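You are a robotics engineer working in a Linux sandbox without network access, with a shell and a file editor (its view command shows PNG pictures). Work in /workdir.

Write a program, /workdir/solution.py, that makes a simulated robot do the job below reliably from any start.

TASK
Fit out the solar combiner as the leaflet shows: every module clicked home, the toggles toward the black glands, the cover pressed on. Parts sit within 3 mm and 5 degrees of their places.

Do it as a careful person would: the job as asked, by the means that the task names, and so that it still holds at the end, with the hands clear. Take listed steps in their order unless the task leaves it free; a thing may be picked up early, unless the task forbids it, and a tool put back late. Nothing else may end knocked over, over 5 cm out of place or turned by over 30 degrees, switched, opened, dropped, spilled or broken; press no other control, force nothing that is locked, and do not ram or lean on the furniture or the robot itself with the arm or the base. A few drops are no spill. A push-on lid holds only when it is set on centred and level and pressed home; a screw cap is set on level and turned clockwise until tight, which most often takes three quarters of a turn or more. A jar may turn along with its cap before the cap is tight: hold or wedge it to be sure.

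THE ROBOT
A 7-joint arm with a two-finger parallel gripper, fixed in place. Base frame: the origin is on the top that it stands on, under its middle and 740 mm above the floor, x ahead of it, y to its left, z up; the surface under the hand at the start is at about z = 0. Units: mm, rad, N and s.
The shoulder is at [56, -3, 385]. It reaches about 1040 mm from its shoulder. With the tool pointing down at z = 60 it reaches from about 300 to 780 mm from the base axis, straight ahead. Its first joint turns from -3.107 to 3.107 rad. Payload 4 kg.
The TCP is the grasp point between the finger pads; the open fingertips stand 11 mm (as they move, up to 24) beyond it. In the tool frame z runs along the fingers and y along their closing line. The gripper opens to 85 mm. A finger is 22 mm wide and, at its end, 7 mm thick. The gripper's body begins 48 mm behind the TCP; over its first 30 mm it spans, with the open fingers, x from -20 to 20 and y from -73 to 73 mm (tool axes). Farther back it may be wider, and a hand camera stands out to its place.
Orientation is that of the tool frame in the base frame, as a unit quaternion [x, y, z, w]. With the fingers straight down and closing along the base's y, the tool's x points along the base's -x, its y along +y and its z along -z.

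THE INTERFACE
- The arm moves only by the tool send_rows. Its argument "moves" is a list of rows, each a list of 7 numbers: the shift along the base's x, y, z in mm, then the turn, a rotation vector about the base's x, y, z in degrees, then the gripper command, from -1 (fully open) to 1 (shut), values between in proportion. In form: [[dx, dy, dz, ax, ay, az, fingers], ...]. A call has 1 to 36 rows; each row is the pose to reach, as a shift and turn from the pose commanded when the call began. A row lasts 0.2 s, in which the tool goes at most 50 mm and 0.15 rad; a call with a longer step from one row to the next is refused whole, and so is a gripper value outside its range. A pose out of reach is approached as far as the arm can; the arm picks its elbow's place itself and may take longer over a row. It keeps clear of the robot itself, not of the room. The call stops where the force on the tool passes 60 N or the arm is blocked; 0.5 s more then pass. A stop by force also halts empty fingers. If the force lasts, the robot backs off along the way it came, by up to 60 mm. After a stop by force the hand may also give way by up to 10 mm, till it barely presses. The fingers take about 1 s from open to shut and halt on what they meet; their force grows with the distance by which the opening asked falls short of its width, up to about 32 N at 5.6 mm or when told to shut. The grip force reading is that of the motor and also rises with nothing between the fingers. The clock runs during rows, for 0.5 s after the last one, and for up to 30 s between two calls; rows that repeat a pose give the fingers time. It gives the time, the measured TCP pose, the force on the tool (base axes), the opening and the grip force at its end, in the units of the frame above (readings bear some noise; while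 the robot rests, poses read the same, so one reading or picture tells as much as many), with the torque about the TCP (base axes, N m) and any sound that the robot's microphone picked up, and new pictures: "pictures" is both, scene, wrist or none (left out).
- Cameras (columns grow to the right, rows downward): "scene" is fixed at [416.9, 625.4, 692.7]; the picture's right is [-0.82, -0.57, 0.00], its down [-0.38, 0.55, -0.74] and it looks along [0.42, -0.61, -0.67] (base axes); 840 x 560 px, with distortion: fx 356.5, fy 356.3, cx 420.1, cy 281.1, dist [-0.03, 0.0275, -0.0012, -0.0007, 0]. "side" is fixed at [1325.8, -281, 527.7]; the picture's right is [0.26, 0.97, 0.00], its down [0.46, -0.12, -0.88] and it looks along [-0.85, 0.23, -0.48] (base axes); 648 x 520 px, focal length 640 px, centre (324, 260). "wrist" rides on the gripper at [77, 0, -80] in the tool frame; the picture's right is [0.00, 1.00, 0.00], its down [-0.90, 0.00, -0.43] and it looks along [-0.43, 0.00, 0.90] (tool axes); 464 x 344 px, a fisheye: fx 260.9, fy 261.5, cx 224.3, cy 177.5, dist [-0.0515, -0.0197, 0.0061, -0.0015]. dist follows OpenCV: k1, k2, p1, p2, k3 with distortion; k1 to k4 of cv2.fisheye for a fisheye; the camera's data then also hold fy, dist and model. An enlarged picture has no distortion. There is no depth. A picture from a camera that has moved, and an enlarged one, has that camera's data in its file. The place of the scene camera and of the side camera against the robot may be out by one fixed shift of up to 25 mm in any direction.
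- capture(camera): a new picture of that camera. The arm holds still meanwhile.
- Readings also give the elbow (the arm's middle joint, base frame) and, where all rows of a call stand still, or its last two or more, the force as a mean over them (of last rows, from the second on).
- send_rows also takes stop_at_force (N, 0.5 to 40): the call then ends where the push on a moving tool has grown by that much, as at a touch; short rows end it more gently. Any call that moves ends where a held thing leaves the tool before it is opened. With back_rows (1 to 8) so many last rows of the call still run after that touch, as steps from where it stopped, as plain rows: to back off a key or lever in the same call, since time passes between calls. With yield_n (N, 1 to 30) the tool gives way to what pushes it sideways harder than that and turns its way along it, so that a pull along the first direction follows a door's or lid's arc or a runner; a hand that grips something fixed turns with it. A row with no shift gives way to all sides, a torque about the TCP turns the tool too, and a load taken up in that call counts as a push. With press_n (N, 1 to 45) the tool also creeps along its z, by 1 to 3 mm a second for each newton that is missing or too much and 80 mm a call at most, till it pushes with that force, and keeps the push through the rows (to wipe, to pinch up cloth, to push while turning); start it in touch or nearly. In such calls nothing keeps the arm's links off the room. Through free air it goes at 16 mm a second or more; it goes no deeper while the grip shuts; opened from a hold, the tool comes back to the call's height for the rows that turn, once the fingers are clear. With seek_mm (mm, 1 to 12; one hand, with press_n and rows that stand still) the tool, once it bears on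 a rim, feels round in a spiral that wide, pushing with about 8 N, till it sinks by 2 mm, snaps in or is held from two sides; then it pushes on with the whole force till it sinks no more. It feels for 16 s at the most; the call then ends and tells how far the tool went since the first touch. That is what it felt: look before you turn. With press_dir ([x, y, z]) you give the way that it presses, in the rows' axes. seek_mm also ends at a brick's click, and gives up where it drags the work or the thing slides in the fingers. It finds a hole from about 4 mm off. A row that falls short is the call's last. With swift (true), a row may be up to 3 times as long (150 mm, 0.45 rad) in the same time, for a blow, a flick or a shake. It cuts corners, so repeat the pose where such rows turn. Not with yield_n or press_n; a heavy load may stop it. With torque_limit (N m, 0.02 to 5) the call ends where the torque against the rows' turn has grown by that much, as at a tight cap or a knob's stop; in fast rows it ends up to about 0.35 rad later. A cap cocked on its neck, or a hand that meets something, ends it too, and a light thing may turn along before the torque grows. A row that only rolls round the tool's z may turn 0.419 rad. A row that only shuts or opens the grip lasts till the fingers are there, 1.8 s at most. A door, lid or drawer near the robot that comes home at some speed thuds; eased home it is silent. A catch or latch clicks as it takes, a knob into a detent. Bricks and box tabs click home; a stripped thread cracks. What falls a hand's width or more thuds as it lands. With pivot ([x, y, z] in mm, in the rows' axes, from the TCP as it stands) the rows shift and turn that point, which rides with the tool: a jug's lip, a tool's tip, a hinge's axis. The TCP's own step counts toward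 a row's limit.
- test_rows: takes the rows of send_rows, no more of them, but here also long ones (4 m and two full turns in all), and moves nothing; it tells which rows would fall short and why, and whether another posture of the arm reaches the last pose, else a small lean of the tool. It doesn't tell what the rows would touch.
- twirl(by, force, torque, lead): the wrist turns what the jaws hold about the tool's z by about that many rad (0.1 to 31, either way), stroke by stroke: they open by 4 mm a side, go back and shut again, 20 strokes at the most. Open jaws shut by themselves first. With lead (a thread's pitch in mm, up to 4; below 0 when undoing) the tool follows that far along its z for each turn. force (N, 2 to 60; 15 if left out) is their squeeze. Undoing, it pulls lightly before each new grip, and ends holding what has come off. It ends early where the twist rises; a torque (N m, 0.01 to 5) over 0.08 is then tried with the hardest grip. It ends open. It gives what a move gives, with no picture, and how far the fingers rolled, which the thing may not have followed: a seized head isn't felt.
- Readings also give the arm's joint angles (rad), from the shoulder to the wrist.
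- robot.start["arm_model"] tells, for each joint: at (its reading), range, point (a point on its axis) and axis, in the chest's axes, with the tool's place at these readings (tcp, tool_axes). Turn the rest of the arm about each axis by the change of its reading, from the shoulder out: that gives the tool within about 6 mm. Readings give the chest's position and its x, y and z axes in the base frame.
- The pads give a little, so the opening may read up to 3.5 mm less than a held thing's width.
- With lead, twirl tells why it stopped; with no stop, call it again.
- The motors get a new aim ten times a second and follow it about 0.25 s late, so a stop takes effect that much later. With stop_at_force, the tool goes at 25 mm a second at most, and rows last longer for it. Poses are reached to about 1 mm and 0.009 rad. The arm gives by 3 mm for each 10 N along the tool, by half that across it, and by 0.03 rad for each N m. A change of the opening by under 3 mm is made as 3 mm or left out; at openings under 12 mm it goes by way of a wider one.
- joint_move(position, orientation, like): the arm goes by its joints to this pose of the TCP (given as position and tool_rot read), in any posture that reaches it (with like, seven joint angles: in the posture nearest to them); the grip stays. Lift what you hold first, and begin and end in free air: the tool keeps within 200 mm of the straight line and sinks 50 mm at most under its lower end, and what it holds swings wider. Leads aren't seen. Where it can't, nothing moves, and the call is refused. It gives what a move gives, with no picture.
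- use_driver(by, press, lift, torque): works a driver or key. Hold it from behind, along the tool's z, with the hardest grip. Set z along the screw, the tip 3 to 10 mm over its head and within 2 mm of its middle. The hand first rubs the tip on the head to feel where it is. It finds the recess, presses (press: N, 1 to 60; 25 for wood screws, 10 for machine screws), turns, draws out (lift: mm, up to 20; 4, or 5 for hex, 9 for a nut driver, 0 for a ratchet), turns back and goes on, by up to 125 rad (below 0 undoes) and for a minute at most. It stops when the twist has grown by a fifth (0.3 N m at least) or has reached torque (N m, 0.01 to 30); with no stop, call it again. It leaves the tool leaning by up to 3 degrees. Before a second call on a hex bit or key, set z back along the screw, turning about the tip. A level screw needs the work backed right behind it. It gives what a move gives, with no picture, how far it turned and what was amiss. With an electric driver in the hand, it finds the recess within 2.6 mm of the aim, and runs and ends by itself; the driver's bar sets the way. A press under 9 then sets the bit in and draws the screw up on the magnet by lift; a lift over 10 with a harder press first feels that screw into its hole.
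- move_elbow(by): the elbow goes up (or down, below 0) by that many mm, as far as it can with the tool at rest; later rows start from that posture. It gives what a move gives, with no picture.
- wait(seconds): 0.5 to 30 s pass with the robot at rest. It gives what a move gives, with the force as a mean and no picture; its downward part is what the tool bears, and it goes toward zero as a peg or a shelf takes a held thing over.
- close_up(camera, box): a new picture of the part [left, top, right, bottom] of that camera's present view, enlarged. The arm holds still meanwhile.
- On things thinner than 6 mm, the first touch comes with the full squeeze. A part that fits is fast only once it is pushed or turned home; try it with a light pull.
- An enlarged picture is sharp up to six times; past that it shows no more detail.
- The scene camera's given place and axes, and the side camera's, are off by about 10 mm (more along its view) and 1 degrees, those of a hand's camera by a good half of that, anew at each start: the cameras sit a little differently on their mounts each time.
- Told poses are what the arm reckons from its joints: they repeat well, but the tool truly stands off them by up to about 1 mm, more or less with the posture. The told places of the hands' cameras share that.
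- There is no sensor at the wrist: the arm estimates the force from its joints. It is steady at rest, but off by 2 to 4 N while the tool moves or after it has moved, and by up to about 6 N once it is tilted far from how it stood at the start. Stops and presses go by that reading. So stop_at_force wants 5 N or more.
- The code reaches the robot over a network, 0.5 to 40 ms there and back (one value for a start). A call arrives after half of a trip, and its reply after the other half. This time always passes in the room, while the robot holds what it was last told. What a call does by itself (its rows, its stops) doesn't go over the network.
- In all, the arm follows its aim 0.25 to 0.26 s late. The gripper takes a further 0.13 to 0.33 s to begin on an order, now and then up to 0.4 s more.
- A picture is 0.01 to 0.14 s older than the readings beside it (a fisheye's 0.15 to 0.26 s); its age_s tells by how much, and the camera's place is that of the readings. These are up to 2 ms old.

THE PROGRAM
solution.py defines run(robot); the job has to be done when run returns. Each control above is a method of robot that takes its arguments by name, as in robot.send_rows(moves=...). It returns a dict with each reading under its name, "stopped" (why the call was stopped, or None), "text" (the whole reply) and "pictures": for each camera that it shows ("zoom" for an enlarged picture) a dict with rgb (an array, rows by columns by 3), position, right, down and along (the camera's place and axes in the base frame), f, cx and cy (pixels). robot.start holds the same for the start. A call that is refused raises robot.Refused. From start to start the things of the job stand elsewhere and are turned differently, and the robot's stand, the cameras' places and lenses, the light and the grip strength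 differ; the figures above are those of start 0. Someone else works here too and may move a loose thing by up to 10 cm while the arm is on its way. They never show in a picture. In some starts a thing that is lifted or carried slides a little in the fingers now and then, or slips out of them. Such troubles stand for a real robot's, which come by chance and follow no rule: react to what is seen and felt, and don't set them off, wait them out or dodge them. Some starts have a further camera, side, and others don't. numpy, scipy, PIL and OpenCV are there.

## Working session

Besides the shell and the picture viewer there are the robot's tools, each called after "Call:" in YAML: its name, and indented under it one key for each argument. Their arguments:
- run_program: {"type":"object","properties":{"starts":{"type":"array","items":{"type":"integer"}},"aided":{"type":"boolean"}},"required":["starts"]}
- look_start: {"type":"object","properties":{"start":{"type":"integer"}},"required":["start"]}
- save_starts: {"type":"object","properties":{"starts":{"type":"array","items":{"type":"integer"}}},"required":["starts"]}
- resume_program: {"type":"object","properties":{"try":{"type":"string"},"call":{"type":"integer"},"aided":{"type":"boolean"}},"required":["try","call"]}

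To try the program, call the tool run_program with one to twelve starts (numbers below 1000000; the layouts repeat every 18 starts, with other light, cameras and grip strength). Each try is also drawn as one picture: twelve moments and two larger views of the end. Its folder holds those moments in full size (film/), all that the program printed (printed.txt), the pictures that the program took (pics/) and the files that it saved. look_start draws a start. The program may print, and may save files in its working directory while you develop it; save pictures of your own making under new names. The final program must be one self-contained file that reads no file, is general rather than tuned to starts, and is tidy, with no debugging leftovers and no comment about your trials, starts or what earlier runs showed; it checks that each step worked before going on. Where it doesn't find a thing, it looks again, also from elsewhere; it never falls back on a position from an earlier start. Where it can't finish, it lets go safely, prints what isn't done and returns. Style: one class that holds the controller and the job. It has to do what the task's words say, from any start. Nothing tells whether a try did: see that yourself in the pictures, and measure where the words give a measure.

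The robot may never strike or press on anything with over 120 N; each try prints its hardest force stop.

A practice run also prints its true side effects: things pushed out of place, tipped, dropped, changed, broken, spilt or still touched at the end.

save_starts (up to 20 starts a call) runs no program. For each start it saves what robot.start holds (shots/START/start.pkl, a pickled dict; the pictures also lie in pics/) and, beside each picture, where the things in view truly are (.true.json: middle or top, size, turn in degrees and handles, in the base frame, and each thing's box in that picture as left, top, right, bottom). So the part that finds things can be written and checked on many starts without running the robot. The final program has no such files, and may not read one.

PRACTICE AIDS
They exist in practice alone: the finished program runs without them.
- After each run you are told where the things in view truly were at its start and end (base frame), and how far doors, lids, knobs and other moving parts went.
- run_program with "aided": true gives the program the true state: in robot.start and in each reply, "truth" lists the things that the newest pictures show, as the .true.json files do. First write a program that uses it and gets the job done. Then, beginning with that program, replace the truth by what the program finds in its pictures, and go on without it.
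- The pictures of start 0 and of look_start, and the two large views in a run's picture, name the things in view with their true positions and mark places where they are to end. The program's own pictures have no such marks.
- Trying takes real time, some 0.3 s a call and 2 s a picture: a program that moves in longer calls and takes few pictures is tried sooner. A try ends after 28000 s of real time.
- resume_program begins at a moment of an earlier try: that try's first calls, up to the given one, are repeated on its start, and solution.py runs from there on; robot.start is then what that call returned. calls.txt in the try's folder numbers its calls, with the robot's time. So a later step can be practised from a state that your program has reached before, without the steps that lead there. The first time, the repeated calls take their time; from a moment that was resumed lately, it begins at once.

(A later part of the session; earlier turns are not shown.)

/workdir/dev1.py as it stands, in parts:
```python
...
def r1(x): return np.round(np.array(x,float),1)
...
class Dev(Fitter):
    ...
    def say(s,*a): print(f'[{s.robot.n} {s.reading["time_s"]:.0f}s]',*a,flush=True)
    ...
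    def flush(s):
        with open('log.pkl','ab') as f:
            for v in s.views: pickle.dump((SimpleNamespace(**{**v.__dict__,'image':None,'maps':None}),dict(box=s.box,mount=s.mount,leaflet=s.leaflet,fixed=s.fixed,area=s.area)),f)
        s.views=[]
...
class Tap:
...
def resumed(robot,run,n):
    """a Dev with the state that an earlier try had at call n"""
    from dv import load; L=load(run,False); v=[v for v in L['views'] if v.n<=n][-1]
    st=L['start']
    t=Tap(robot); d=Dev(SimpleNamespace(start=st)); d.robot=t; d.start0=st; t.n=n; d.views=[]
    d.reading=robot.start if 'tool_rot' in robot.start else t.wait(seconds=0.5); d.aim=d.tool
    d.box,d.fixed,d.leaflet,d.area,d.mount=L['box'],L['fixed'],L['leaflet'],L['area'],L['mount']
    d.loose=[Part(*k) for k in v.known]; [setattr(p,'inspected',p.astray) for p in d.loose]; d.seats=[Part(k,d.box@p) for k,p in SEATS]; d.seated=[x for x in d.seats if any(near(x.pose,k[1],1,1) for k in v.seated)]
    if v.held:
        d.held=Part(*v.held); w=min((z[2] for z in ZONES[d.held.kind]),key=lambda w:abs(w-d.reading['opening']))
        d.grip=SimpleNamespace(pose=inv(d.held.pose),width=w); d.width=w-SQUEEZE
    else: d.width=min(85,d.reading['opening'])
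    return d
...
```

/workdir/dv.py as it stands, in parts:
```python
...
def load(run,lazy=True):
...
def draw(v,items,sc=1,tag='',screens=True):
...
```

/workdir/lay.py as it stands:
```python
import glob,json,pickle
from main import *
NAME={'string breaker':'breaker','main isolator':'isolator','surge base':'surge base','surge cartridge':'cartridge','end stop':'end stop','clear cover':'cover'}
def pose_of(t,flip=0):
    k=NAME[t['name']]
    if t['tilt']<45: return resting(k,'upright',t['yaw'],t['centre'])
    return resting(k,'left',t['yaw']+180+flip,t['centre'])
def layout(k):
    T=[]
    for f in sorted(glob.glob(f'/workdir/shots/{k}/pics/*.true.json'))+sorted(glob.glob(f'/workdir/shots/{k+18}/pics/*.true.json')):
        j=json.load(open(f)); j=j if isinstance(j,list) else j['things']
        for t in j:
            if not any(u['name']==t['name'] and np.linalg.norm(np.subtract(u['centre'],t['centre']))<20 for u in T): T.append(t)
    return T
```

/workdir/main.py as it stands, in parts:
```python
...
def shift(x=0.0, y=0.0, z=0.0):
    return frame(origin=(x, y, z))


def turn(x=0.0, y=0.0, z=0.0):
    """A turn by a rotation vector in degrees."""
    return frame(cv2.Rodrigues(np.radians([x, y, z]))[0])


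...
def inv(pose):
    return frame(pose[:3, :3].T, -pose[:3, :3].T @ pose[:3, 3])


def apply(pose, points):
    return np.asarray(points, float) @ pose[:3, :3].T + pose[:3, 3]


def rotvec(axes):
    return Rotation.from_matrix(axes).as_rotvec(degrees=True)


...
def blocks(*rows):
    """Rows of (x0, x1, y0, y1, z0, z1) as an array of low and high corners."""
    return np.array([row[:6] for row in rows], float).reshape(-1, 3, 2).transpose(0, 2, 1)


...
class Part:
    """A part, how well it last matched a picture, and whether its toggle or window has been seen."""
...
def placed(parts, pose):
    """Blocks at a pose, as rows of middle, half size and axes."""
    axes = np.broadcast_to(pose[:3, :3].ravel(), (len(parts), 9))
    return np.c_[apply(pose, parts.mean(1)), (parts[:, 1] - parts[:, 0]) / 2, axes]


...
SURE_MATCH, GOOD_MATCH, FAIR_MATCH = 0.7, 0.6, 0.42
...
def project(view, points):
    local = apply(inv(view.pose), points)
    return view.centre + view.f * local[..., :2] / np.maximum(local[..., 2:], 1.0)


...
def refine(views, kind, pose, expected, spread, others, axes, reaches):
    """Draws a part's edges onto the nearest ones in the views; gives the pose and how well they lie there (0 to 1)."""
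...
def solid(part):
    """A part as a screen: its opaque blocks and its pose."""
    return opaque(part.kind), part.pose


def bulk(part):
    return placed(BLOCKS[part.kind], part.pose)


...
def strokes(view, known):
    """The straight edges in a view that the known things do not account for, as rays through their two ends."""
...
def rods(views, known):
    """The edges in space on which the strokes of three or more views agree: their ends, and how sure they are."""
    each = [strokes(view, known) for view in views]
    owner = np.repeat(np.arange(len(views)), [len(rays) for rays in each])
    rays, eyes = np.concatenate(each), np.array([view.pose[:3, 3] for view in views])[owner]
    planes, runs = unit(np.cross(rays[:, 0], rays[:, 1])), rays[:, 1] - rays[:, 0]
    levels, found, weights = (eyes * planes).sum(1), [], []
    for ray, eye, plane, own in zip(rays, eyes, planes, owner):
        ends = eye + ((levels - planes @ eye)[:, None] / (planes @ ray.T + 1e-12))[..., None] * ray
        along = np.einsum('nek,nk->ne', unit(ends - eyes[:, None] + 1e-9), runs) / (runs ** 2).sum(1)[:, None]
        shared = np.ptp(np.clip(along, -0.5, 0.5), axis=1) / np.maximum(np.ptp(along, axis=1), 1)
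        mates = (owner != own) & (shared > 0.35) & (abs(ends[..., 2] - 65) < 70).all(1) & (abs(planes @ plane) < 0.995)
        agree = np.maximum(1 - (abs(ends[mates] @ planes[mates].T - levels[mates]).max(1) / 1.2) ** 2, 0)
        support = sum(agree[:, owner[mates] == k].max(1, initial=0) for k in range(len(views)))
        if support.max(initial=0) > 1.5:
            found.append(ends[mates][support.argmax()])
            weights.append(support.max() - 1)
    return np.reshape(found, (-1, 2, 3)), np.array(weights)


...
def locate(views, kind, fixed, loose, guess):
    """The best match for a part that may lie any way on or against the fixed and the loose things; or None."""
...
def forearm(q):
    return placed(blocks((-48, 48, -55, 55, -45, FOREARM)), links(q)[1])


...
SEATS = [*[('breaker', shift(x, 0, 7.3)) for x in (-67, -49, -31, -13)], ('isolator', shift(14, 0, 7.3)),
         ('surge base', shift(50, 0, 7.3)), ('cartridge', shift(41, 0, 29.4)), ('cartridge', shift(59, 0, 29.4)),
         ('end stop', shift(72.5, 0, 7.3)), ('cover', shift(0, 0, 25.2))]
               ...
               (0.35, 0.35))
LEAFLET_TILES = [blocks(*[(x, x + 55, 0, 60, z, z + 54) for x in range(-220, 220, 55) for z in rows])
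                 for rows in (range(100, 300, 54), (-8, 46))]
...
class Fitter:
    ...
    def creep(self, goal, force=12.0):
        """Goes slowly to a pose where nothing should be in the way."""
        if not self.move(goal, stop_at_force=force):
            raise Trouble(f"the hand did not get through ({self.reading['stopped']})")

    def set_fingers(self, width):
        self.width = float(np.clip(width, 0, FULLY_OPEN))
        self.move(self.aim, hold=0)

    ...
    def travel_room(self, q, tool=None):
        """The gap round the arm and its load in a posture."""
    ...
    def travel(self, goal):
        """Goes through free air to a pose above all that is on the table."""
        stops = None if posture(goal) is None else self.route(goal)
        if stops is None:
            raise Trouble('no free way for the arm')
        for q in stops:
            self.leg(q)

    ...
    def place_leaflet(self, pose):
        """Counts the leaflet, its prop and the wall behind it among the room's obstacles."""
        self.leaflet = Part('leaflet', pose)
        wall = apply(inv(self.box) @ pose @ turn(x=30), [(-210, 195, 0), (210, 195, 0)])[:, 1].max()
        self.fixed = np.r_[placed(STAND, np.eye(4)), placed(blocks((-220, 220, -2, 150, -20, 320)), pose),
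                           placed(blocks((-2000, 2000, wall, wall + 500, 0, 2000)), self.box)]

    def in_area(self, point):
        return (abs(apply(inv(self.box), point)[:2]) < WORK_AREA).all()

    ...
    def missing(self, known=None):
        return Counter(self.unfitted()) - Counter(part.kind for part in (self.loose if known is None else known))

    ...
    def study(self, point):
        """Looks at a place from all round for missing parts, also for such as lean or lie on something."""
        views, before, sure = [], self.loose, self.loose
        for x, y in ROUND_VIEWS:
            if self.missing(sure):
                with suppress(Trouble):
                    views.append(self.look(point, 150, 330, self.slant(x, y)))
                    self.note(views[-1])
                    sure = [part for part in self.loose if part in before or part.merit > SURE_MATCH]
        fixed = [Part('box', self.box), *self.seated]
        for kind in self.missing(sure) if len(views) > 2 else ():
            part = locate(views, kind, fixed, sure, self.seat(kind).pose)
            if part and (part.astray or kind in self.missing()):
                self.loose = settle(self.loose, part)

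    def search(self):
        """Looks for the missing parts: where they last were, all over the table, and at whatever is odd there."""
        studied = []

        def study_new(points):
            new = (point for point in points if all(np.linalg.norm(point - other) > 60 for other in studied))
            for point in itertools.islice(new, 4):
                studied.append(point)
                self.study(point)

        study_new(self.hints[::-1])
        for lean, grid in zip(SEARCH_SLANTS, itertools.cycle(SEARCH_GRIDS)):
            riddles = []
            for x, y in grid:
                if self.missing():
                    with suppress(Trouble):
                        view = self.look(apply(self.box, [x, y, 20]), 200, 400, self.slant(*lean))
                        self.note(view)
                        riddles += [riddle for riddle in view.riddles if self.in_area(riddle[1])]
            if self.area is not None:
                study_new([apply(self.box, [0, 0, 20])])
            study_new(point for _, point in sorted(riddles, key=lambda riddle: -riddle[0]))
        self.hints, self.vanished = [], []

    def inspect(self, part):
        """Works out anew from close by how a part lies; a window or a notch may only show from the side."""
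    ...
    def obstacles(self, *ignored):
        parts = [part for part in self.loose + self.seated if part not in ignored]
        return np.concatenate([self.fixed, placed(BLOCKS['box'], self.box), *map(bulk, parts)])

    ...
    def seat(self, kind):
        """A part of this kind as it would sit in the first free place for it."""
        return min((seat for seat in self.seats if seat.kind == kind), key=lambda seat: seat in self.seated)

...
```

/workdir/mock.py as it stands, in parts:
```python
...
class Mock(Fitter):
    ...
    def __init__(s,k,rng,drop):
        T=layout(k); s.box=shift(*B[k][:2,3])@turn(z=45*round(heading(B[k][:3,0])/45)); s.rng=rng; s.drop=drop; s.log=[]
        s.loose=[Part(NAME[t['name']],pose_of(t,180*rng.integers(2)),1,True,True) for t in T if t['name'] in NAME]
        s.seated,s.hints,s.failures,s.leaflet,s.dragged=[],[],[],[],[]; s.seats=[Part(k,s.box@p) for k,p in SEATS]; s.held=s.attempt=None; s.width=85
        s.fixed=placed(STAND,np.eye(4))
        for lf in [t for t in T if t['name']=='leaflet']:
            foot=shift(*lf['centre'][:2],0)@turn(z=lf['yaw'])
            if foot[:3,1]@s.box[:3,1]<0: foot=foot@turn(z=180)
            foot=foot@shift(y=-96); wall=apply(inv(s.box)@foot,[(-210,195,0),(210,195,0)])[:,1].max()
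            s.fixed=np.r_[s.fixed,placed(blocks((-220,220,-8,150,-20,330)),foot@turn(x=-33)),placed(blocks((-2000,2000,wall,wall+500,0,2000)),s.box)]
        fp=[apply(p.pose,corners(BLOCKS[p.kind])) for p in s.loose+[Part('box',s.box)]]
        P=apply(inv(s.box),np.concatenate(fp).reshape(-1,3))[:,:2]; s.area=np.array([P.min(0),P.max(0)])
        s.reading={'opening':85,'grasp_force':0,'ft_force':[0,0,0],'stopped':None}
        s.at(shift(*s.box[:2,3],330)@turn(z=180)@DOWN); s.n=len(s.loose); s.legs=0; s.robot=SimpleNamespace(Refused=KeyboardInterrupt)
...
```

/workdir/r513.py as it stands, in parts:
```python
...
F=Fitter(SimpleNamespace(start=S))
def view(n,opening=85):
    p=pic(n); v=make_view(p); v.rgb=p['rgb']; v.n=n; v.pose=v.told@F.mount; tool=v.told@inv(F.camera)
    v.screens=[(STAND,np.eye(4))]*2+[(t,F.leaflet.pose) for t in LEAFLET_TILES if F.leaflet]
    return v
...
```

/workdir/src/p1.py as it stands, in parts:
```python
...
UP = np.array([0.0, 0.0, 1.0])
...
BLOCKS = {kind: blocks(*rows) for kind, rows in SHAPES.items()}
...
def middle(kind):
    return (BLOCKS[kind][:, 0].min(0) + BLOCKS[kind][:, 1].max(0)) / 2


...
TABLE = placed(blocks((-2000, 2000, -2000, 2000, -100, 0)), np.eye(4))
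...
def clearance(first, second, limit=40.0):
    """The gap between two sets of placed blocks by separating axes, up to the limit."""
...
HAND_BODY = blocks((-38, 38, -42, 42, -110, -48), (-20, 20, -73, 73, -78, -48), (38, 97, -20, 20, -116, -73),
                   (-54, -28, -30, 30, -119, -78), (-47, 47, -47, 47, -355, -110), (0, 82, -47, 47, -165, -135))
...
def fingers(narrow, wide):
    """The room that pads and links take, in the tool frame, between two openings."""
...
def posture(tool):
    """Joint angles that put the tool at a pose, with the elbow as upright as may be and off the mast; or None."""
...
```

```bash
cd /workdir; cat > r513b.py <<'E'
from r513 import *
import main
F.mount,F.box,lp=pickle.load(open('r513.pkl','rb')); F.place_leaflet(lp); F.seats=[Part(k,F.box@p) for k,p in SEATS]; F.seated=F.seats[:8]
for ns in ((1313,1316,1319,1322,1329,1332,1335,1338,1341),(1933,1936,1939,1942,1948,1951,1954,1957,1960)):
    vs=[view(n) for n in ns]
    for v in vs: v.screens=v.screens[:2]
    p,m=refine(vs,'leaflet',lp,lp,(8,8,.3,.1,.1,2),[],np.eye(3),(6,3,1.5,0.8)); d=inv(lp)@p; print(m,d[:3,3],rotvec(d[:3,:3]))
    card=Part('leaflet',p)
    vs=[view(n) for n in ns]
    for v in vs: v.screens=v.screens[:3]
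    fixed=[Part('box',F.box),*F.seated,card]
    t=time.time(); E,W=rods(vs,fixed); y=apply(inv(card.pose),E)[...,1]; print(len(E),time.time()-t,np.histogram(abs(y).max(1),[0,1,2,3,4,6,8,12,20,50,999])[0])
    for thr in (0,2,3,4):
        keep=abs(y).max(1)>thr; main.rods=lambda *a:(E[keep],W[keep])
        for kind in ('end stop','cartridge','breaker','surge base'):
            t=time.time(); P=locate(vs,kind,fixed,[],F.seat(kind).pose)
            print(thr,kind,P and (P.centre,round(P.merit,2),P.astray,(inv(card.pose)@P.pose)[:3].round(2).tolist()),round(time.time()-t,1))
            if P and kind=='end stop': best=P
    main.rods=rods
ims=[]
for v in vs[:8]:
    c=project(v,best.centre); im=draw(v,[('end stop',best.pose),('leaflet',card.pose)],3,v.n,False)
    for e in project(v,E[keep]): cv2.line(im,*[tuple((x*3+1).astype(int)) for x in e],(255,0,0),1)
    ims.append(cv2.getRectSubPix(im,(300,300),tuple(c*3)))
cv2.imwrite('v/a.png',np.vstack([np.hstack(ims[:4]),np.hstack(ims[4:])]))
E
python3 r513b.py | cut -c1-220
```

```text
0.8997063328469336 [-0.03 -0.12  0.07] [-0.01  0.   -0.03]
1375 1.4916913509368896 [473 133  43  19  32  26 107  48  65 429]
0 end stop (array([531.01,   7.49,  21.4 ]), np.float64(0.81), np.True_, [[-0.0, -0.0, 1.0, -30.31], [1.0, 0.04, 0.0, -5.08], [-0.04, 1.0, 0.0, 15.74]]) 13.9
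0 cartridge None 12.0
0 breaker None 20.1
0 surge base None 17.0
2 end stop (array([531.04,   7.47,  21.36]), np.float64(0.82), np.True_, [[0.0, 0.0, 1.0, -30.34], [-1.0, -0.04, 0.0, -5.06], [0.04, -1.0, 0.0, 15.7]]) 6.5
2 cartridge None 4.4
2 breaker None 5.5
2 surge base None 6.2
3 end stop (array([531.02,   7.48,  21.39]), np.float64(0.81), np.True_, [[-0.0, -0.0, 1.0, -30.32], [1.0, 0.04, 0.0, -5.08], [-0.04, 1.0, 0.0, 15.74]]) 7.4
3 cartridge None 4.7
3 breaker None 6.1
3 surge base None 6.1
4 end stop (array([531.02,   7.48,  21.38]), np.float64(0.81), np.True_, [[-0.0, -0.0, 1.0, -30.32], [1.0, 0.04, 0.0, -5.07], [-0.04, 1.0, 0.0, 15.72]]) 6.5
4 cartridge None 4.5
4 breaker None 8.2
4 surge base None 6.2
0.9060037516172258 [0.24 0.05 0.04] [-0.    0.01 -0.04]
1421 1.639953851699829 [474 127  41  30  46  25 123  51  75 429]
0 end stop (array([530.87,   7.4 ,  21.2 ]), np.float64(0.82), np.True_, [[0.0, -0.0, 1.0, -30.46], [-1.0, -0.04, 0.0, -5.06], [0.04, -1.0, -0.0, 15.67]]) 18.0
0 cartridge None 15.2
0 breaker None 19.1
0 surge base None 18.2
2 end stop (array([530.87,   7.4 ,  21.18]), np.float64(0.81), np.True_, [[-0.0, -0.0, 1.0, -30.46], [1.0, 0.04, 0.0, -5.06], [-0.04, 1.0, 0.0, 15.65]]) 8.1
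2 cartridge None 5.9
2 breaker None 12.3
2 surge base None 7.9
3 end stop (array([530.87,   7.4 ,  21.21]), np.float64(0.81), np.True_, [[0.0, -0.0, 1.0, -30.46], [-1.0, -0.04, 0.0, -5.06], [0.04, -1.0, -0.0, 15.68]]) 8.6
3 cartridge None 5.6
3 breaker None 12.4
3 surge base None 7.6
4 end stop (array([530.87,   7.4 ,  21.19]), np.float64(0.81), np.True_, [[-0.0, 0.0, 1.0, -30.46], [1.0, 0.04, 0.0, -5.06], [-0.04, 1.0, -0.0, 15.66]]) 7.4
4 cartridge None 4.7
4 breaker None 11.8
4 surge base None 7.6
```

View /workdir/v/a.png

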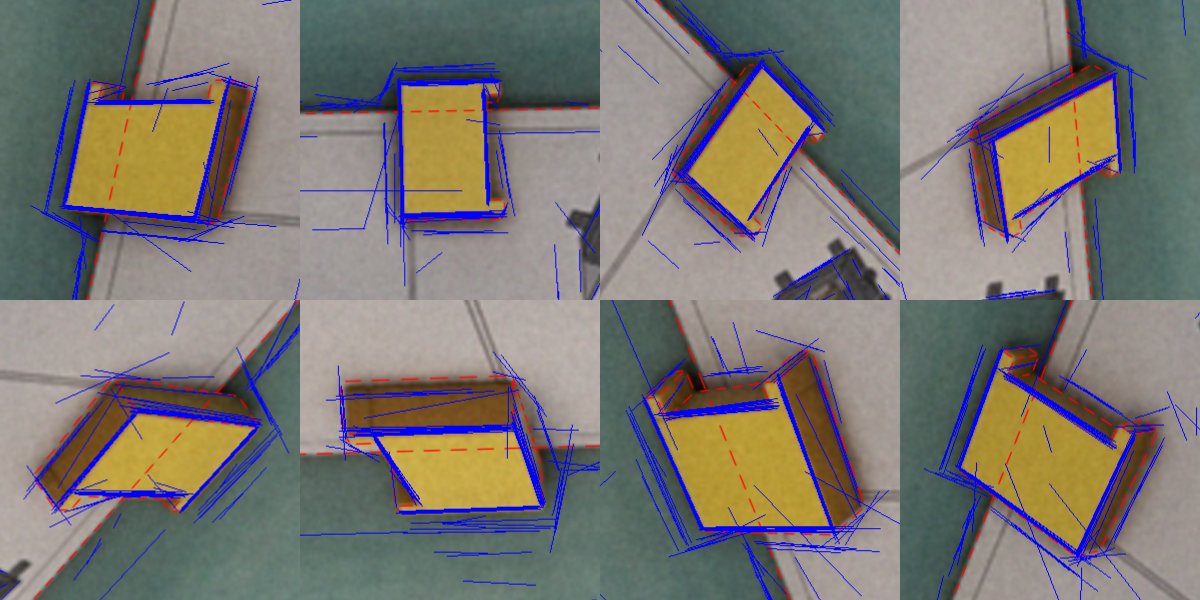

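```bash
cd /workdir; python3 - <<'E'
def sub(f,a,b):
    s=open(f).read(); assert s.count(a)==1,(f,a,s.count(a)); open(f,'w').write(s.replace(a,b))
sub('src/p2.py','''    """The edges in space on which the strokes of three or more views agree: their ends, and how sure they are."""
    each = [strokes(view, known) for view in views]
''','''    """The edges in space on which three or more views agree, but for printed lines: their ends and their weights."""
    each = [strokes(view, known) for view in views]
    cards = [inv(part.pose) for part in known if part.kind == 'leaflet']
''')
sub('src/p2.py','''            found.append(ends[mates][support.argmax()])
            weights.append(support.max() - 1)
''','''            rod = ends[mates][support.argmax()]
            if all(abs(apply(card, rod)[:, 1]).max() > 3 for card in cards):
                found.append(rod)
                weights.append(support.max() - 1)
''')
sub('src/p4.py','''(x, x + 55, 0, 60, z, z + 54)''','''(x, x + 55, 1.5, 60, z, z + 54)''')
sub('src/p4.py','''        fixed = [Part('box', self.box), *self.seated]
        for kind in self.missing(sure) if len(views) > 2 else ():
            part = locate(views, kind, fixed, sure, self.seat(kind).pose)
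''','''        if len(views) < 3 or not self.missing(sure):
            return
        fixed = [Part('box', self.box), *self.seated]
        if (abs(apply(inv(self.leaflet.pose), point)[:2]) < (300, 100)).all():
            self.bare_leaflet(views, [solid(part) for part in fixed + sure])
            fixed.append(self.leaflet)
        for kind in self.missing(sure):
            part = locate(views, kind, fixed, sure, self.seat(kind).pose)
''')
sub('src/p4.py','''    def in_area(self''','''    def bare_leaflet(self, views, others):
        """Fits the leaflet anew, since a falling part may have shifted it, and lets the views show its foot."""
        for view in views:
            del view.screens[-len(LEAFLET_TILES):]
        pose, support = refine(views, 'leaflet', self.leaflet.pose, self.leaflet.pose, (8, 8, 0.3, 0.1, 0.1, 2), others,
                               np.eye(3), (6, 3, 1.5, 0.8))
        if support > SURE_MATCH:
            self.place_leaflet(pose)
        for view in views:
            view.screens.append((LEAFLET_TILES[0], self.leaflet.pose))

    def in_area(self''')
sub('src/p4.py','''                study_new([apply(self.box, [0, 0, 20])])
            study_new(point for _, point in sorted(riddles, key=lambda riddle: -riddle[0]))
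''','''                study_new([apply(self.box, [0, 0, 20])])
            study_new(point for _, point in sorted(riddles, key=lambda riddle: -riddle[0]))
            if self.area is not None:
                study_new(apply(self.leaflet.pose, [(x, -20, 15) for x in (0, -150, 150)]))
''')
sub('src/p4.py','''        """Looks for the missing parts: where they last were, all over the table, and at whatever is odd there."""''',
'''        """Looks for missing parts: where they last were, all over the table, at whatever is odd, and in the nooks."""''')
sub('mock.py',"s.seated,s.hints,s.failures,s.leaflet,s.dragged=[],[],[],[],[]","s.seated,s.hints,s.failures,s.dragged=[],[],[],[]")
sub('mock.py',"""            s.fixed=np.r_[s.fixed,placed(blocks((-220,220,-8,150,-20,330)),foot@turn(x=-33)),placed(blocks((-2000,2000,wall,wall+500,0,2000)),s.box)]""","            s.place_leaflet(foot@shift(z=5)@turn(x=-30))")
sub('dev1.py',"leaflet=s.leaflet,fixed","leaflet=s.leaflet and s.leaflet.pose,fixed")
sub('dev1.py',"d.box,d.fixed,d.leaflet,d.area,d.mount=L['box'],L['fixed'],L['leaflet'],L['area'],L['mount']","d.box,d.area,d.mount=L['box'],L['area'],L['mount']; d.place_leaflet(L['leaflet'])")
E
./build.sh; awk 'length>120' main.py
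cat > solution.py <<'E'
import sys; sys.path.insert(0,'/workdir')
import dev1
from dev1 import *
def resumed(robot,*a):
    st=pickle.load(open('/workdir/shots/0/start.pkl','rb'))
    t=Tap(robot); d=Dev(SimpleNamespace(start=st)); d.robot=t; d.start0=st; t.n=703; d.views=[]
    d.reading=robot.start; d.aim=d.tool
    d.mount,d.box,lp=pickle.load(open('/workdir/r513.pkl','rb')); d.place_leaflet(lp)
    d.seats=[Part(k,d.box@p) for k,p in SEATS]; d.seated=d.seats[:8]
    d.area=np.array([[-260,-260],[330,130.]]); d.width=min(85,d.reading['opening'])
    return d
dev1.resumed=resumed
def run(robot): dev1.run(robot,res=(1,))
E
timeout 500 python3 mock.py 1 0.15 | awk '{print $1,$2,$3}' | cut -c1-400 | tr '\n' ';'
```

```text
0 10 ok;1 10 ok;2 10 ok;3 10 ok;4 10 ok;5 10 ok;6 10 ok;7 10 ok;8 10 ok;9 10 ok;10 10 ok;11 10 ok;12 10 ok;13 10 ok;14 10 ok;15 10 ok;16 10 ok;17 10 ok;
```

Call:
resume_program:
  try: "067_start513"
  call: 703
  aided: true

```text
start 513: the program ran to its end; ended at 1758 s after 386 calls; force stops 0; side effects: none; picture: runs/068_start513/film.png
truly, at the start (base frame, mm): string breaker middle [617.0, 214.0, 36.0], turned -159.0 degrees; string breaker middle [671.0, 216.0, 36.0], turned -176.0 degrees; string breaker middle [760.0, 165.0, 36.0], turned 157.0 degrees; string breaker middle [825.0, 355.0, 36.0], turned -152.0 degrees; main isolator middle [872.0, 126.0, 18.0], turned -51.0 degrees; surge base middle [699.0, 396.0, 18.0], turned 75.0 degrees; surge cartridge middle [283.0, 364.0, 9.0], turned 137.0 degrees; surge cartridge middle [593.0, 388.0, 9.0], turned -5.0 degrees; end stop middle [508.0, 413.0, 5.0], turned 89.0 degrees; clear cover middle [261.0, 174.0, 39.0], turned -174.0 degrees; leaflet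 middle [505.0, -83.0, 133.0], turned 172.0 degrees
truly, at the end (base frame, mm): string breaker middle [547.0, 245.0, 43.0], turned 180.0 degrees; string breaker middle [511.0, 245.0, 43.0], turned 180.0 degrees; string breaker middle [529.0, 245.0, 43.0], turned 180.0 degrees; string breaker middle [493.0, 245.0, 43.0], turned 180.0 degrees; main isolator middle [466.0, 245.0, 43.0], turned -180.0 degrees; surge base middle [430.0, 245.0, 30.0], turned -180.0 degrees; surge cartridge middle [421.0, 245.0, 51.0], turned -180.0 degrees; surge cartridge middle [438.0, 245.0, 51.0], turned -180.0 degrees; end stop middle [407.0, 245.0, 24.0], turned 0.0 degrees; clear cover middle [480.0, 245.0, 65.0], turned 180.0 degrees; leaflet middle [505.0, -83.0, 133.0], turned 172.0 degrees
done seated 10 picks 4 troubles 0 cpu 89 wall 261
```

```bash
cd /workdir; grep -v '~' runs/068_start513/out.txt | cut -c1-200 | head -60
```

```text
[706 1113s]   UNSEEN end stop [531.0, 8.0, 22.0] box [-52. 237.  22.] tilt 90 [0.0, 43.0]
[706 1113s]   UNSEEN clear cover [261.0, 174.0, 39.0] box [218.  71.  39.] tilt 0 [0.0, 77.0]
[721 1130s]   note - + cover:up(261,174)0.71
[722 1132s] DETOUR 0.8 0.6 [0.71, 0.23, 0.02, 1.88, 0.16, 1.13, -2.16] [1.25, -0.03, 0.0, 2.18, 0.09, 1.15, -2.69] 0.23 False
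[755 1177s] study [ 0.  0. 20.] calls 28 []
[787 1242s] study [165.  22.  20.] calls 32 []
REFUSED joint_move it found no way there; nothing moved {'position': [120.0, 269.48, 256.96], 'like': [1.63, 0.32, 0.0, 2.11, 0.3, 0.99, 0.61], 'orientation': [0.34, 0.93, -0.06, 0.16]} from [1.337, 0
REFUSED joint_move it found no way there; nothing moved {'position': [120.0, 269.48, 256.96], 'like': [1.63, 0.32, 0.0, 2.11, 0.3, 0.99, 0.61], 'orientation': [0.34, 0.93, -0.06, 0.16]} from [1.438, 0
REFUSED joint_move it found no way there; nothing moved {'position': [132.5, 277.09, 257.14], 'like': [1.53, 0.35, -0.03, 2.04, 0.27, 1.03, 0.5], 'orientation': [0.43, 0.88, -0.07, 0.16]} from [1.438,
REFUSED joint_move it found no way there; nothing moved {'position': [132.5, 277.09, 257.14], 'like': [1.53, 0.35, -0.03, 2.04, 0.27, 1.03, 0.5], 'orientation': [0.43, 0.88, -0.07, 0.16]} from [1.45, 
REFUSED joint_move it found no way there; nothing moved {'position': [120.0, 269.48, 256.96], 'like': [1.63, 0.32, 0.0, 2.11, 0.3, 0.99, 0.61], 'orientation': [0.34, 0.93, -0.06, 0.16]} from [1.468, 0
REFUSED joint_move it found no way there; nothing moved {'position': [127.31, 274.45, 256.54], 'like': [1.54, 0.34, -0.06, 2.07, 0.29, 1.01, 0.54], 'orientation': [0.39, 0.9, -0.07, 0.16]} from [1.468
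[799 1273s] DETOUR 0.8 0.0 [1.47, 0.36, -0.1, 2.04, 0.29, 1.04, 0.48] [1.54, 0.34, -0.06, 2.07, 0.29, 1.01, 0.54] 0.07 False
REFUSED joint_move it found no way there; nothing moved {'position': [120.0, 269.48, 256.96], 'like': [1.63, 0.32, 0.0, 2.11, 0.3, 0.99, 0.61], 'orientation': [0.34, 0.93, -0.06, 0.16]} from [1.482, 0
[800 1275s] DETOUR 0.6 0.0 [1.48, 0.35, -0.13, 2.07, 0.32, 1.02, 0.51] [1.63, 0.32, 0.0, 2.11, 0.3, 0.99, 0.61] 0.25 False
[823 1307s] study [309.  18.  20.] calls 36 []
[855 1368s] study [213.  92.  20.] calls 32 []
[885 1424s] study [188. 318.  20.] calls 30 []
[916 1478s] study [-39. 222.  29.] calls 31 [('end s:ba(531,8)0.83', (1), [-51.0, 237.0, 21.0], 90, (1.0))]
[916 1478s] PICK end s:ba(531,8)0.83 w 28 tilt 0
[930 1508s]   hold [ 0.5 -0.6 -0.1  0.  -0.   0. ] 0.8 open 27.6
[930 1508s] put_down right
[940 1528s]   hold [0. 0. 0. 0. 0. 0.] 0.69 open 27.6
[944 1534s]   hold [0. 0. 0. 0. 0. 0.] 0.67 open 27.6
[945 1537s]    stop stopped in row 10: the force on the tool changed by as much as was asked; the commanded pose now lies on the row's line, as far along as the tool got 
[950 1546s] inspect end s:ri(247,404)0.95
[953 1550s] PICK end s:ri(247,403)0.95 w 45 tilt 45
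[959 1561s]   note - cover:up(260,173)0.68 +
[969 1579s]   hold [-0.2 -0.1  0.1  0.   0.  -0. ] 0.78 open 44.9
[969 1579s] put_down upright
[977 1593s]   hold [0. 0. 0. 0. 0. 0.] 0.84 open 44.9
[981 1599s]   hold [0. 0. 0. 0. 0. 0.] 0.83 open 44.9
[982 1602s]    stop stopped in row 10: the force on the tool changed by as much as was asked; the commanded pose now lies on the row's line, as far along as the tool got 
[990 1616s]   note - + cover:up(261,174)0.82
[990 1616s] study [219.  72.  34.] calls 3 [('cover:up(261,174)0.82', (0), [219.0, 71.0, 37.0], 0, (1.8))]
[990 1616s] inspect end s:up(248,405)0.89
[999 1633s] PICK end s:up(248,404)0.86 w 45 tilt 0
[1013 1654s]   hold [-0.2 -0.2  0.3 -0.   0.  -0. ] 0.82 open 44.9
[1013 1654s] push_home
[1019 1662s]   hold [0. 0. 0. 0. 0. 0.] 0.81 open 44.9
[1022 1667s]   hold [0. 0. 0. 0. 0. 0.] 0.56 open 44.9
[1039 1692s]   seat e0.00/0.0/0.0 e0.80/0.5/0.2 calls 4 [([0.0, -0.3, 0.2], 0)]
[1039 1692s] SEATED end stop
[1039 1692s] inspect cover:up(261,175)0.85
[1045 1701s] AUDIT b0.91/0.6/0.5* b0.85/0.8/0.0* b0.90/0.8/0.1* b0.85/0.8/0.1* i0.93/0.5/0.1* s0.79/0.5/0.2 c1.04/0.8/0.7* c0.99/0.5/0.1* e0.74/0.9/0.4 calls 3 [([0.0, -0.3, 0.2], 0)]
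[1045 1701s] PICK cover:up(260,174)0.86 w 14 tilt 0
[1060 1726s]   hold [-0.   0.1 -0.3 -0.  -0.1 -0. ] 0.59 open 14.0
[1060 1726s] push_home
[1063 1730s]   hold [0. 0. 0. 0. 0. 0.] 0.57 open 14.0
[1066 1735s]   hold [0. 0. 0. 0. 0. 0.] 0.6 open 14.0
[1081 1756s]   seat c0.81/0.7/0.3 calls 0 [([-0.5, -0.3, 1.3], 0)]
[1081 1756s] SEATED cover
All parts have clicked home and the cover is on.
```

```bash
cd /workdir; cat > sol_lean.py <<'E'
import sys; sys.path.insert(0,'/workdir')
import dev1
from dev1 import *
def job(d):
    rng=np.random.default_rng(int(abs(d.box[0,3]*7))); done=set(); push=d.push_home
    def push_home():
        k=len(d.seated)
        if k in done or k in (1,2,9): return push()
        done.add(k); kind=d.held.kind; foot=d.leaflet.pose@turn(x=30)
        for _ in range(3000):
            P=foot@shift(rng.uniform(-180,180),rng.uniform(-5,30),rng.uniform(15,80))@turn(z=rng.uniform(0,360))@turn(x=rng.uniform(-30,30),y=rng.uniform(-30,30))
            tool=P@inv(d.held.pose); q=posture(tool); up=shift(*(-foot[:3,1]*10+130*UP))@tool
            if q is None or posture(up) is None or abs(posture(up)-q).max()>.8 or d.travel_room(posture(up),up)<20: continue
            hand=lambda t:np.r_[placed(np.r_[HAND_BODY,fingers(d.grip.width,min(85,d.grip.width+20))],t),forearm(posture(t))]
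            ob=np.r_[TABLE,d.obstacles()]; body=placed(BLOCKS[kind],P)
            if 3<clearance(body,ob)<14 and all(clearance(hand(t),ob)>8 for t in (tool,up)) and min(clearance(body,bulk(p),99) for p in d.loose)>40: break
        else: return push()
        d.travel(up); d.creep(tool); d.set_fingers(d.grip.width+20); d.say('LET FALL',kind,r1(apply(inv(foot),apply(P,middle(kind)))))
        d.hints.append(apply(d.tool,d.held.centre)*[1,1,0]+20*UP); d.held=None; d.creep(up)
    d.push_home=push_home
def run(robot): dev1.run(robot,job=job)
E
cp sol_lean.py solution.py
```

```text
(no output)
```

Call:
run_program:
  starts: [600,601,602,603,604,605]
  aided: true

```text
start 600: the program ran to its end; ended at 2754 s after 1642 calls; force stops 0; side effects: none; picture: runs/069_start600/film.png
truly, at the start (base frame, mm): string breaker middle [321.0, 310.0, 36.0], turned 110.0 degrees; string breaker middle [196.0, 301.0, 36.0], turned 107.0 degrees; string breaker middle [263.0, 246.0, 36.0], turned 75.0 degrees; string breaker middle [246.0, 185.0, 36.0], turned 93.0 degrees; main isolator middle [-1.0, 471.0, 18.0], turned -71.0 degrees; surge base middle [103.0, 353.0, 18.0], turned -160.0 degrees; surge cartridge middle [362.0, 588.0, 9.0], turned -41.0 degrees; surge cartridge middle [363.0, 435.0, 9.0], turned 167.0 degrees; end stop middle [244.0, 780.0, 5.0], turned -15.0 degrees; clear cover middle [80.0, 744.0, 39.0], turned 56.0 degrees
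truly, at the end (base frame, mm): string breaker middle [195.0, 439.0, 43.0], turned 90.0 degrees; string breaker middle [195.0, 403.0, 43.0], turned 90.0 degrees; string breaker middle [195.0, 457.0, 43.0], turned 90.0 degrees; string breaker middle [195.0, 421.0, 43.0], turned 90.0 degrees; main isolator middle [195.0, 484.0, 43.0], turned 90.0 degrees; surge base middle [195.0, 520.0, 30.0], turned 90.0 degrees; surge cartridge middle [195.0, 511.0, 51.0], turned -90.0 degrees; surge cartridge middle [195.0, 528.0, 51.0], turned 90.0 degrees; end stop middle [195.0, 543.0, 24.0], turned -90.0 degrees; clear cover middle [195.0, 470.0, 65.0], turned -90.0 degrees; leaflet middle [-199.0, 471.0, 133.0], turned 90.0 degrees
done seated 10 picks 46 troubles 10 cpu 236 wall 1214

start 601: the program ran to its end; ended at 2095 s after 1227 calls; force stops 0; side effects: none; picture: runs/069_start601/film.png
truly, at the start (base frame, mm): string breaker middle [720.0, -26.0, 36.0], turned 145.0 degrees; string breaker middle [740.0, -103.0, 36.0], turned 162.0 degrees; string breaker middle [860.0, -172.0, 36.0], turned 98.0 degrees; string breaker middle [908.0, -251.0, 36.0], turned 103.0 degrees; main isolator middle [720.0, -301.0, 18.0], turned 33.0 degrees; surge base middle [655.0, -415.0, 18.0], turned -86.0 degrees; surge cartridge middle [434.0, 148.0, 9.0], turned -24.0 degrees; surge cartridge middle [520.0, 214.0, 9.0], turned 31.0 degrees; end stop middle [642.0, 122.0, 5.0], turned 137.0 degrees; clear cover middle [347.0, 63.0, 39.0], turned 132.0 degrees
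truly, at the end (base frame, mm): string breaker middle [631.0, -143.0, 43.0], turned 135.0 degrees; string breaker middle [618.0, -130.0, 43.0], turned 135.0 degrees; string breaker middle [593.0, -105.0, 43.0], turned 135.0 degrees; string breaker middle [605.0, -117.0, 43.0], turned 135.0 degrees; main isolator middle [573.0, -86.0, 43.0], turned 135.0 degrees; surge base middle [548.0, -60.0, 30.0], turned -45.0 degrees; surge cartridge middle [554.0, -66.0, 51.0], turned 135.0 degrees; surge cartridge middle [542.0, -54.0, 51.0], turned 135.0 degrees; end stop middle [532.0, -44.0, 24.0], turned -45.0 degrees; clear cover middle [583.0, -95.0, 65.0], turned 135.0 degrees; leaflet middle [315.0, -273.0, 133.0], turned 150.0 degrees
done seated 10 picks 33 troubles 0 cpu 128 wall 904

start 602: the program ran to its end; ended at 2811 s after 1685 calls; force stops 0; side effects: none; picture: runs/069_start602/film.png
truly, at the start (base frame, mm): string breaker middle [655.0, -186.0, 36.0], turned 126.0 degrees; string breaker middle [587.0, -275.0, 36.0], turned 171.0 degrees; string breaker middle [689.0, -242.0, 36.0], turned 141.0 degrees; string breaker middle [793.0, -257.0, 36.0], turned 131.0 degrees; main isolator middle [804.0, -377.0, 18.0], turned 135.0 degrees; surge base middle [549.0, -373.0, 18.0], turned 133.0 degrees; surge cartridge middle [398.0, 17.0, 9.0], turned 37.0 degrees; surge cartridge middle [413.0, -281.0, 9.0], turned -7.0 degrees; end stop middle [283.0, 181.0, 5.0], turned -65.0 degrees; clear cover middle [293.0, -148.0, 39.0], turned 128.0 degrees
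truly, at the end (base frame, mm): string breaker middle [487.0, -140.0, 43.0], turned 135.0 degrees; string breaker middle [499.0, -153.0, 43.0], turned 135.0 degrees; string breaker middle [525.0, -178.0, 43.0], turned 135.0 degrees; string breaker middle [512.0, -165.0, 43.0], turned 135.0 degrees; main isolator middle [467.0, -121.0, 43.0], turned 135.0 degrees; surge base middle [442.0, -95.0, 30.0], turned 135.0 degrees; surge cartridge middle [449.0, -102.0, 51.0], turned 135.0 degrees; surge cartridge middle [435.0, -89.0, 51.0], turned 135.0 degrees; end stop middle [426.0, -79.0, 24.0], turned 135.0 degrees; clear cover middle [477.0, -131.0, 65.0], turned 135.0 degrees; leaflet middle [168.0, -370.0, 133.0], turned 136.0 degrees
done seated 10 picks 46 troubles 10 cpu 179 wall 1190

start 603: the program ran to its end; ended at 2357 s after 1383 calls; force stops 0; side effects: none; picture: runs/069_start603/film.png
truly, at the start (base frame, mm): string breaker middle [616.0, 214.0, 36.0], turned -159.0 degrees; string breaker middle [671.0, 216.0, 36.0], turned -176.0 degrees; string breaker middle [760.0, 165.0, 36.0], turned 157.0 degrees; string breaker middle [825.0, 355.0, 36.0], turned -152.0 degrees; main isolator middle [872.0, 126.0, 18.0], turned -51.0 degrees; surge base middle [699.0, 396.0, 18.0], turned 75.0 degrees; surge cartridge middle [283.0, 364.0, 9.0], turned 137.0 degrees; surge cartridge middle [593.0, 389.0, 9.0], turned -5.0 degrees; end stop middle [508.0, 413.0, 5.0], turned 89.0 degrees; clear cover middle [261.0, 174.0, 39.0], turned -174.0 degrees; leaflet middle [505.0, -83.0, 133.0], turned 172.0 degrees
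truly, at the end (base frame, mm): string breaker middle [511.0, 245.0, 43.0], turned -180.0 degrees; string breaker middle [547.0, 245.0, 43.0], turned -180.0 degrees; string breaker middle [529.0, 245.0, 43.0], turned 180.0 degrees; string breaker middle [493.0, 245.0, 43.0], turned -180.0 degrees; main isolator middle [466.0, 245.0, 43.0], turned -180.0 degrees; surge base middle [430.0, 245.0, 30.0], turned -180.0 degrees; surge cartridge middle [422.0, 245.0, 50.0], turned 0.0 degrees; surge cartridge middle [439.0, 245.0, 51.0], turned 0.0 degrees; end stop middle [407.0, 245.0, 24.0], turned 0.0 degrees; clear cover middle [480.0, 245.0, 65.0], turned -180.0 degrees; leaflet middle [505.0, -83.0, 133.0], turned 172.0 degrees
done seated 10 picks 39 troubles 9 cpu 172 wall 1033

start 604: the program ran to its end; ended at 2162 s after 1210 calls; force stops 0; side effects: none; picture: runs/069_start604/film.png
truly, at the start (base frame, mm): string breaker middle [477.0, 34.0, 36.0], turned 77.0 degrees; string breaker middle [355.0, 57.0, 36.0], turned 46.0 degrees; string breaker middle [438.0, -51.0, 36.0], turned 15.0 degrees; string breaker middle [207.0, -20.0, 36.0], turned 70.0 degrees; main isolator middle [311.0, 251.0, 18.0], turned 11.0 degrees; surge base middle [154.0, 184.0, 18.0], turned 53.0 degrees; surge cartridge middle [603.0, 158.0, 9.0], turned 175.0 degrees; surge cartridge middle [403.0, 325.0, 9.0], turned -114.0 degrees; end stop middle [676.0, 266.0, 5.0], turned -32.0 degrees; clear cover middle [617.0, 446.0, 39.0], turned 48.0 degrees
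truly, at the end (base frame, mm): string breaker middle [436.0, 160.0, 43.0], turned 45.0 degrees; string breaker middle [448.0, 173.0, 43.0], turned 45.0 degrees; string breaker middle [423.0, 147.0, 43.0], turned 45.0 degrees; string breaker middle [461.0, 185.0, 43.0], turned 45.0 degrees; main isolator middle [480.0, 204.0, 43.0], turned 45.0 degrees; surge base middle [506.0, 230.0, 30.0], turned 45.0 degrees; surge cartridge middle [499.0, 223.0, 51.0], turned -135.0 degrees; surge cartridge middle [511.0, 236.0, 51.0], turned 45.0 degrees; end stop middle [522.0, 246.0, 24.0], turned 45.0 degrees; clear cover middle [470.0, 194.0, 65.0], turned 45.0 degrees; leaflet middle [266.0, 475.0, 133.0], turned 45.0 degrees
done seated 10 picks 34 troubles 1 cpu 225 wall 1022

start 605: the program ran to its end; ended at 3172 s after 1830 calls; force stops 0; side effects: none; picture: runs/069_start605/film.png
truly, at the start (base frame, mm): string breaker middle [640.0, 45.0, 36.0], turned 158.0 degrees; string breaker middle [697.0, 11.0, 36.0], turned 174.0 degrees; string breaker middle [774.0, -119.0, 36.0], turned 179.0 degrees; string breaker middle [835.0, -23.0, 36.0], turned -168.0 degrees; main isolator middle [693.0, -233.0, 18.0], turned -18.0 degrees; surge base middle [671.0, -122.0, 18.0], turned 123.0 degrees; surge cartridge middle [187.0, -202.0, 9.0], turned 127.0 degrees; surge cartridge middle [255.0, 22.0, 9.0], turned -81.0 degrees; end stop middle [273.0, -96.0, 5.0], turned 22.0 degrees; clear cover middle [341.0, -220.0, 39.0], turned 5.0 degrees
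truly, at the end (base frame, mm): string breaker middle [493.0, -55.0, 43.0], turned 180.0 degrees; string breaker middle [547.0, -55.0, 43.0], turned 180.0 degrees; string breaker middle [529.0, -55.0, 43.0], turned 180.0 degrees; string breaker middle [511.0, -55.0, 43.0], turned -180.0 degrees; main isolator middle [466.0, -55.0, 43.0], turned -180.0 degrees; surge base middle [430.0, -55.0, 30.0], turned 0.0 degrees; surge cartridge middle [439.0, -55.0, 51.0], turned -180.0 degrees; surge cartridge middle [422.0, -55.0, 50.0], turned 0.0 degrees; end stop middle [407.0, -55.0, 24.0], turned -180.0 degrees; clear cover middle [480.0, -55.0, 65.0], turned 0.0 degrees; leaflet middle [492.0, -413.0, 133.0], turned -179.0 degrees
done seated 10 picks 50 troubles 11 cpu 225 wall 1322
```

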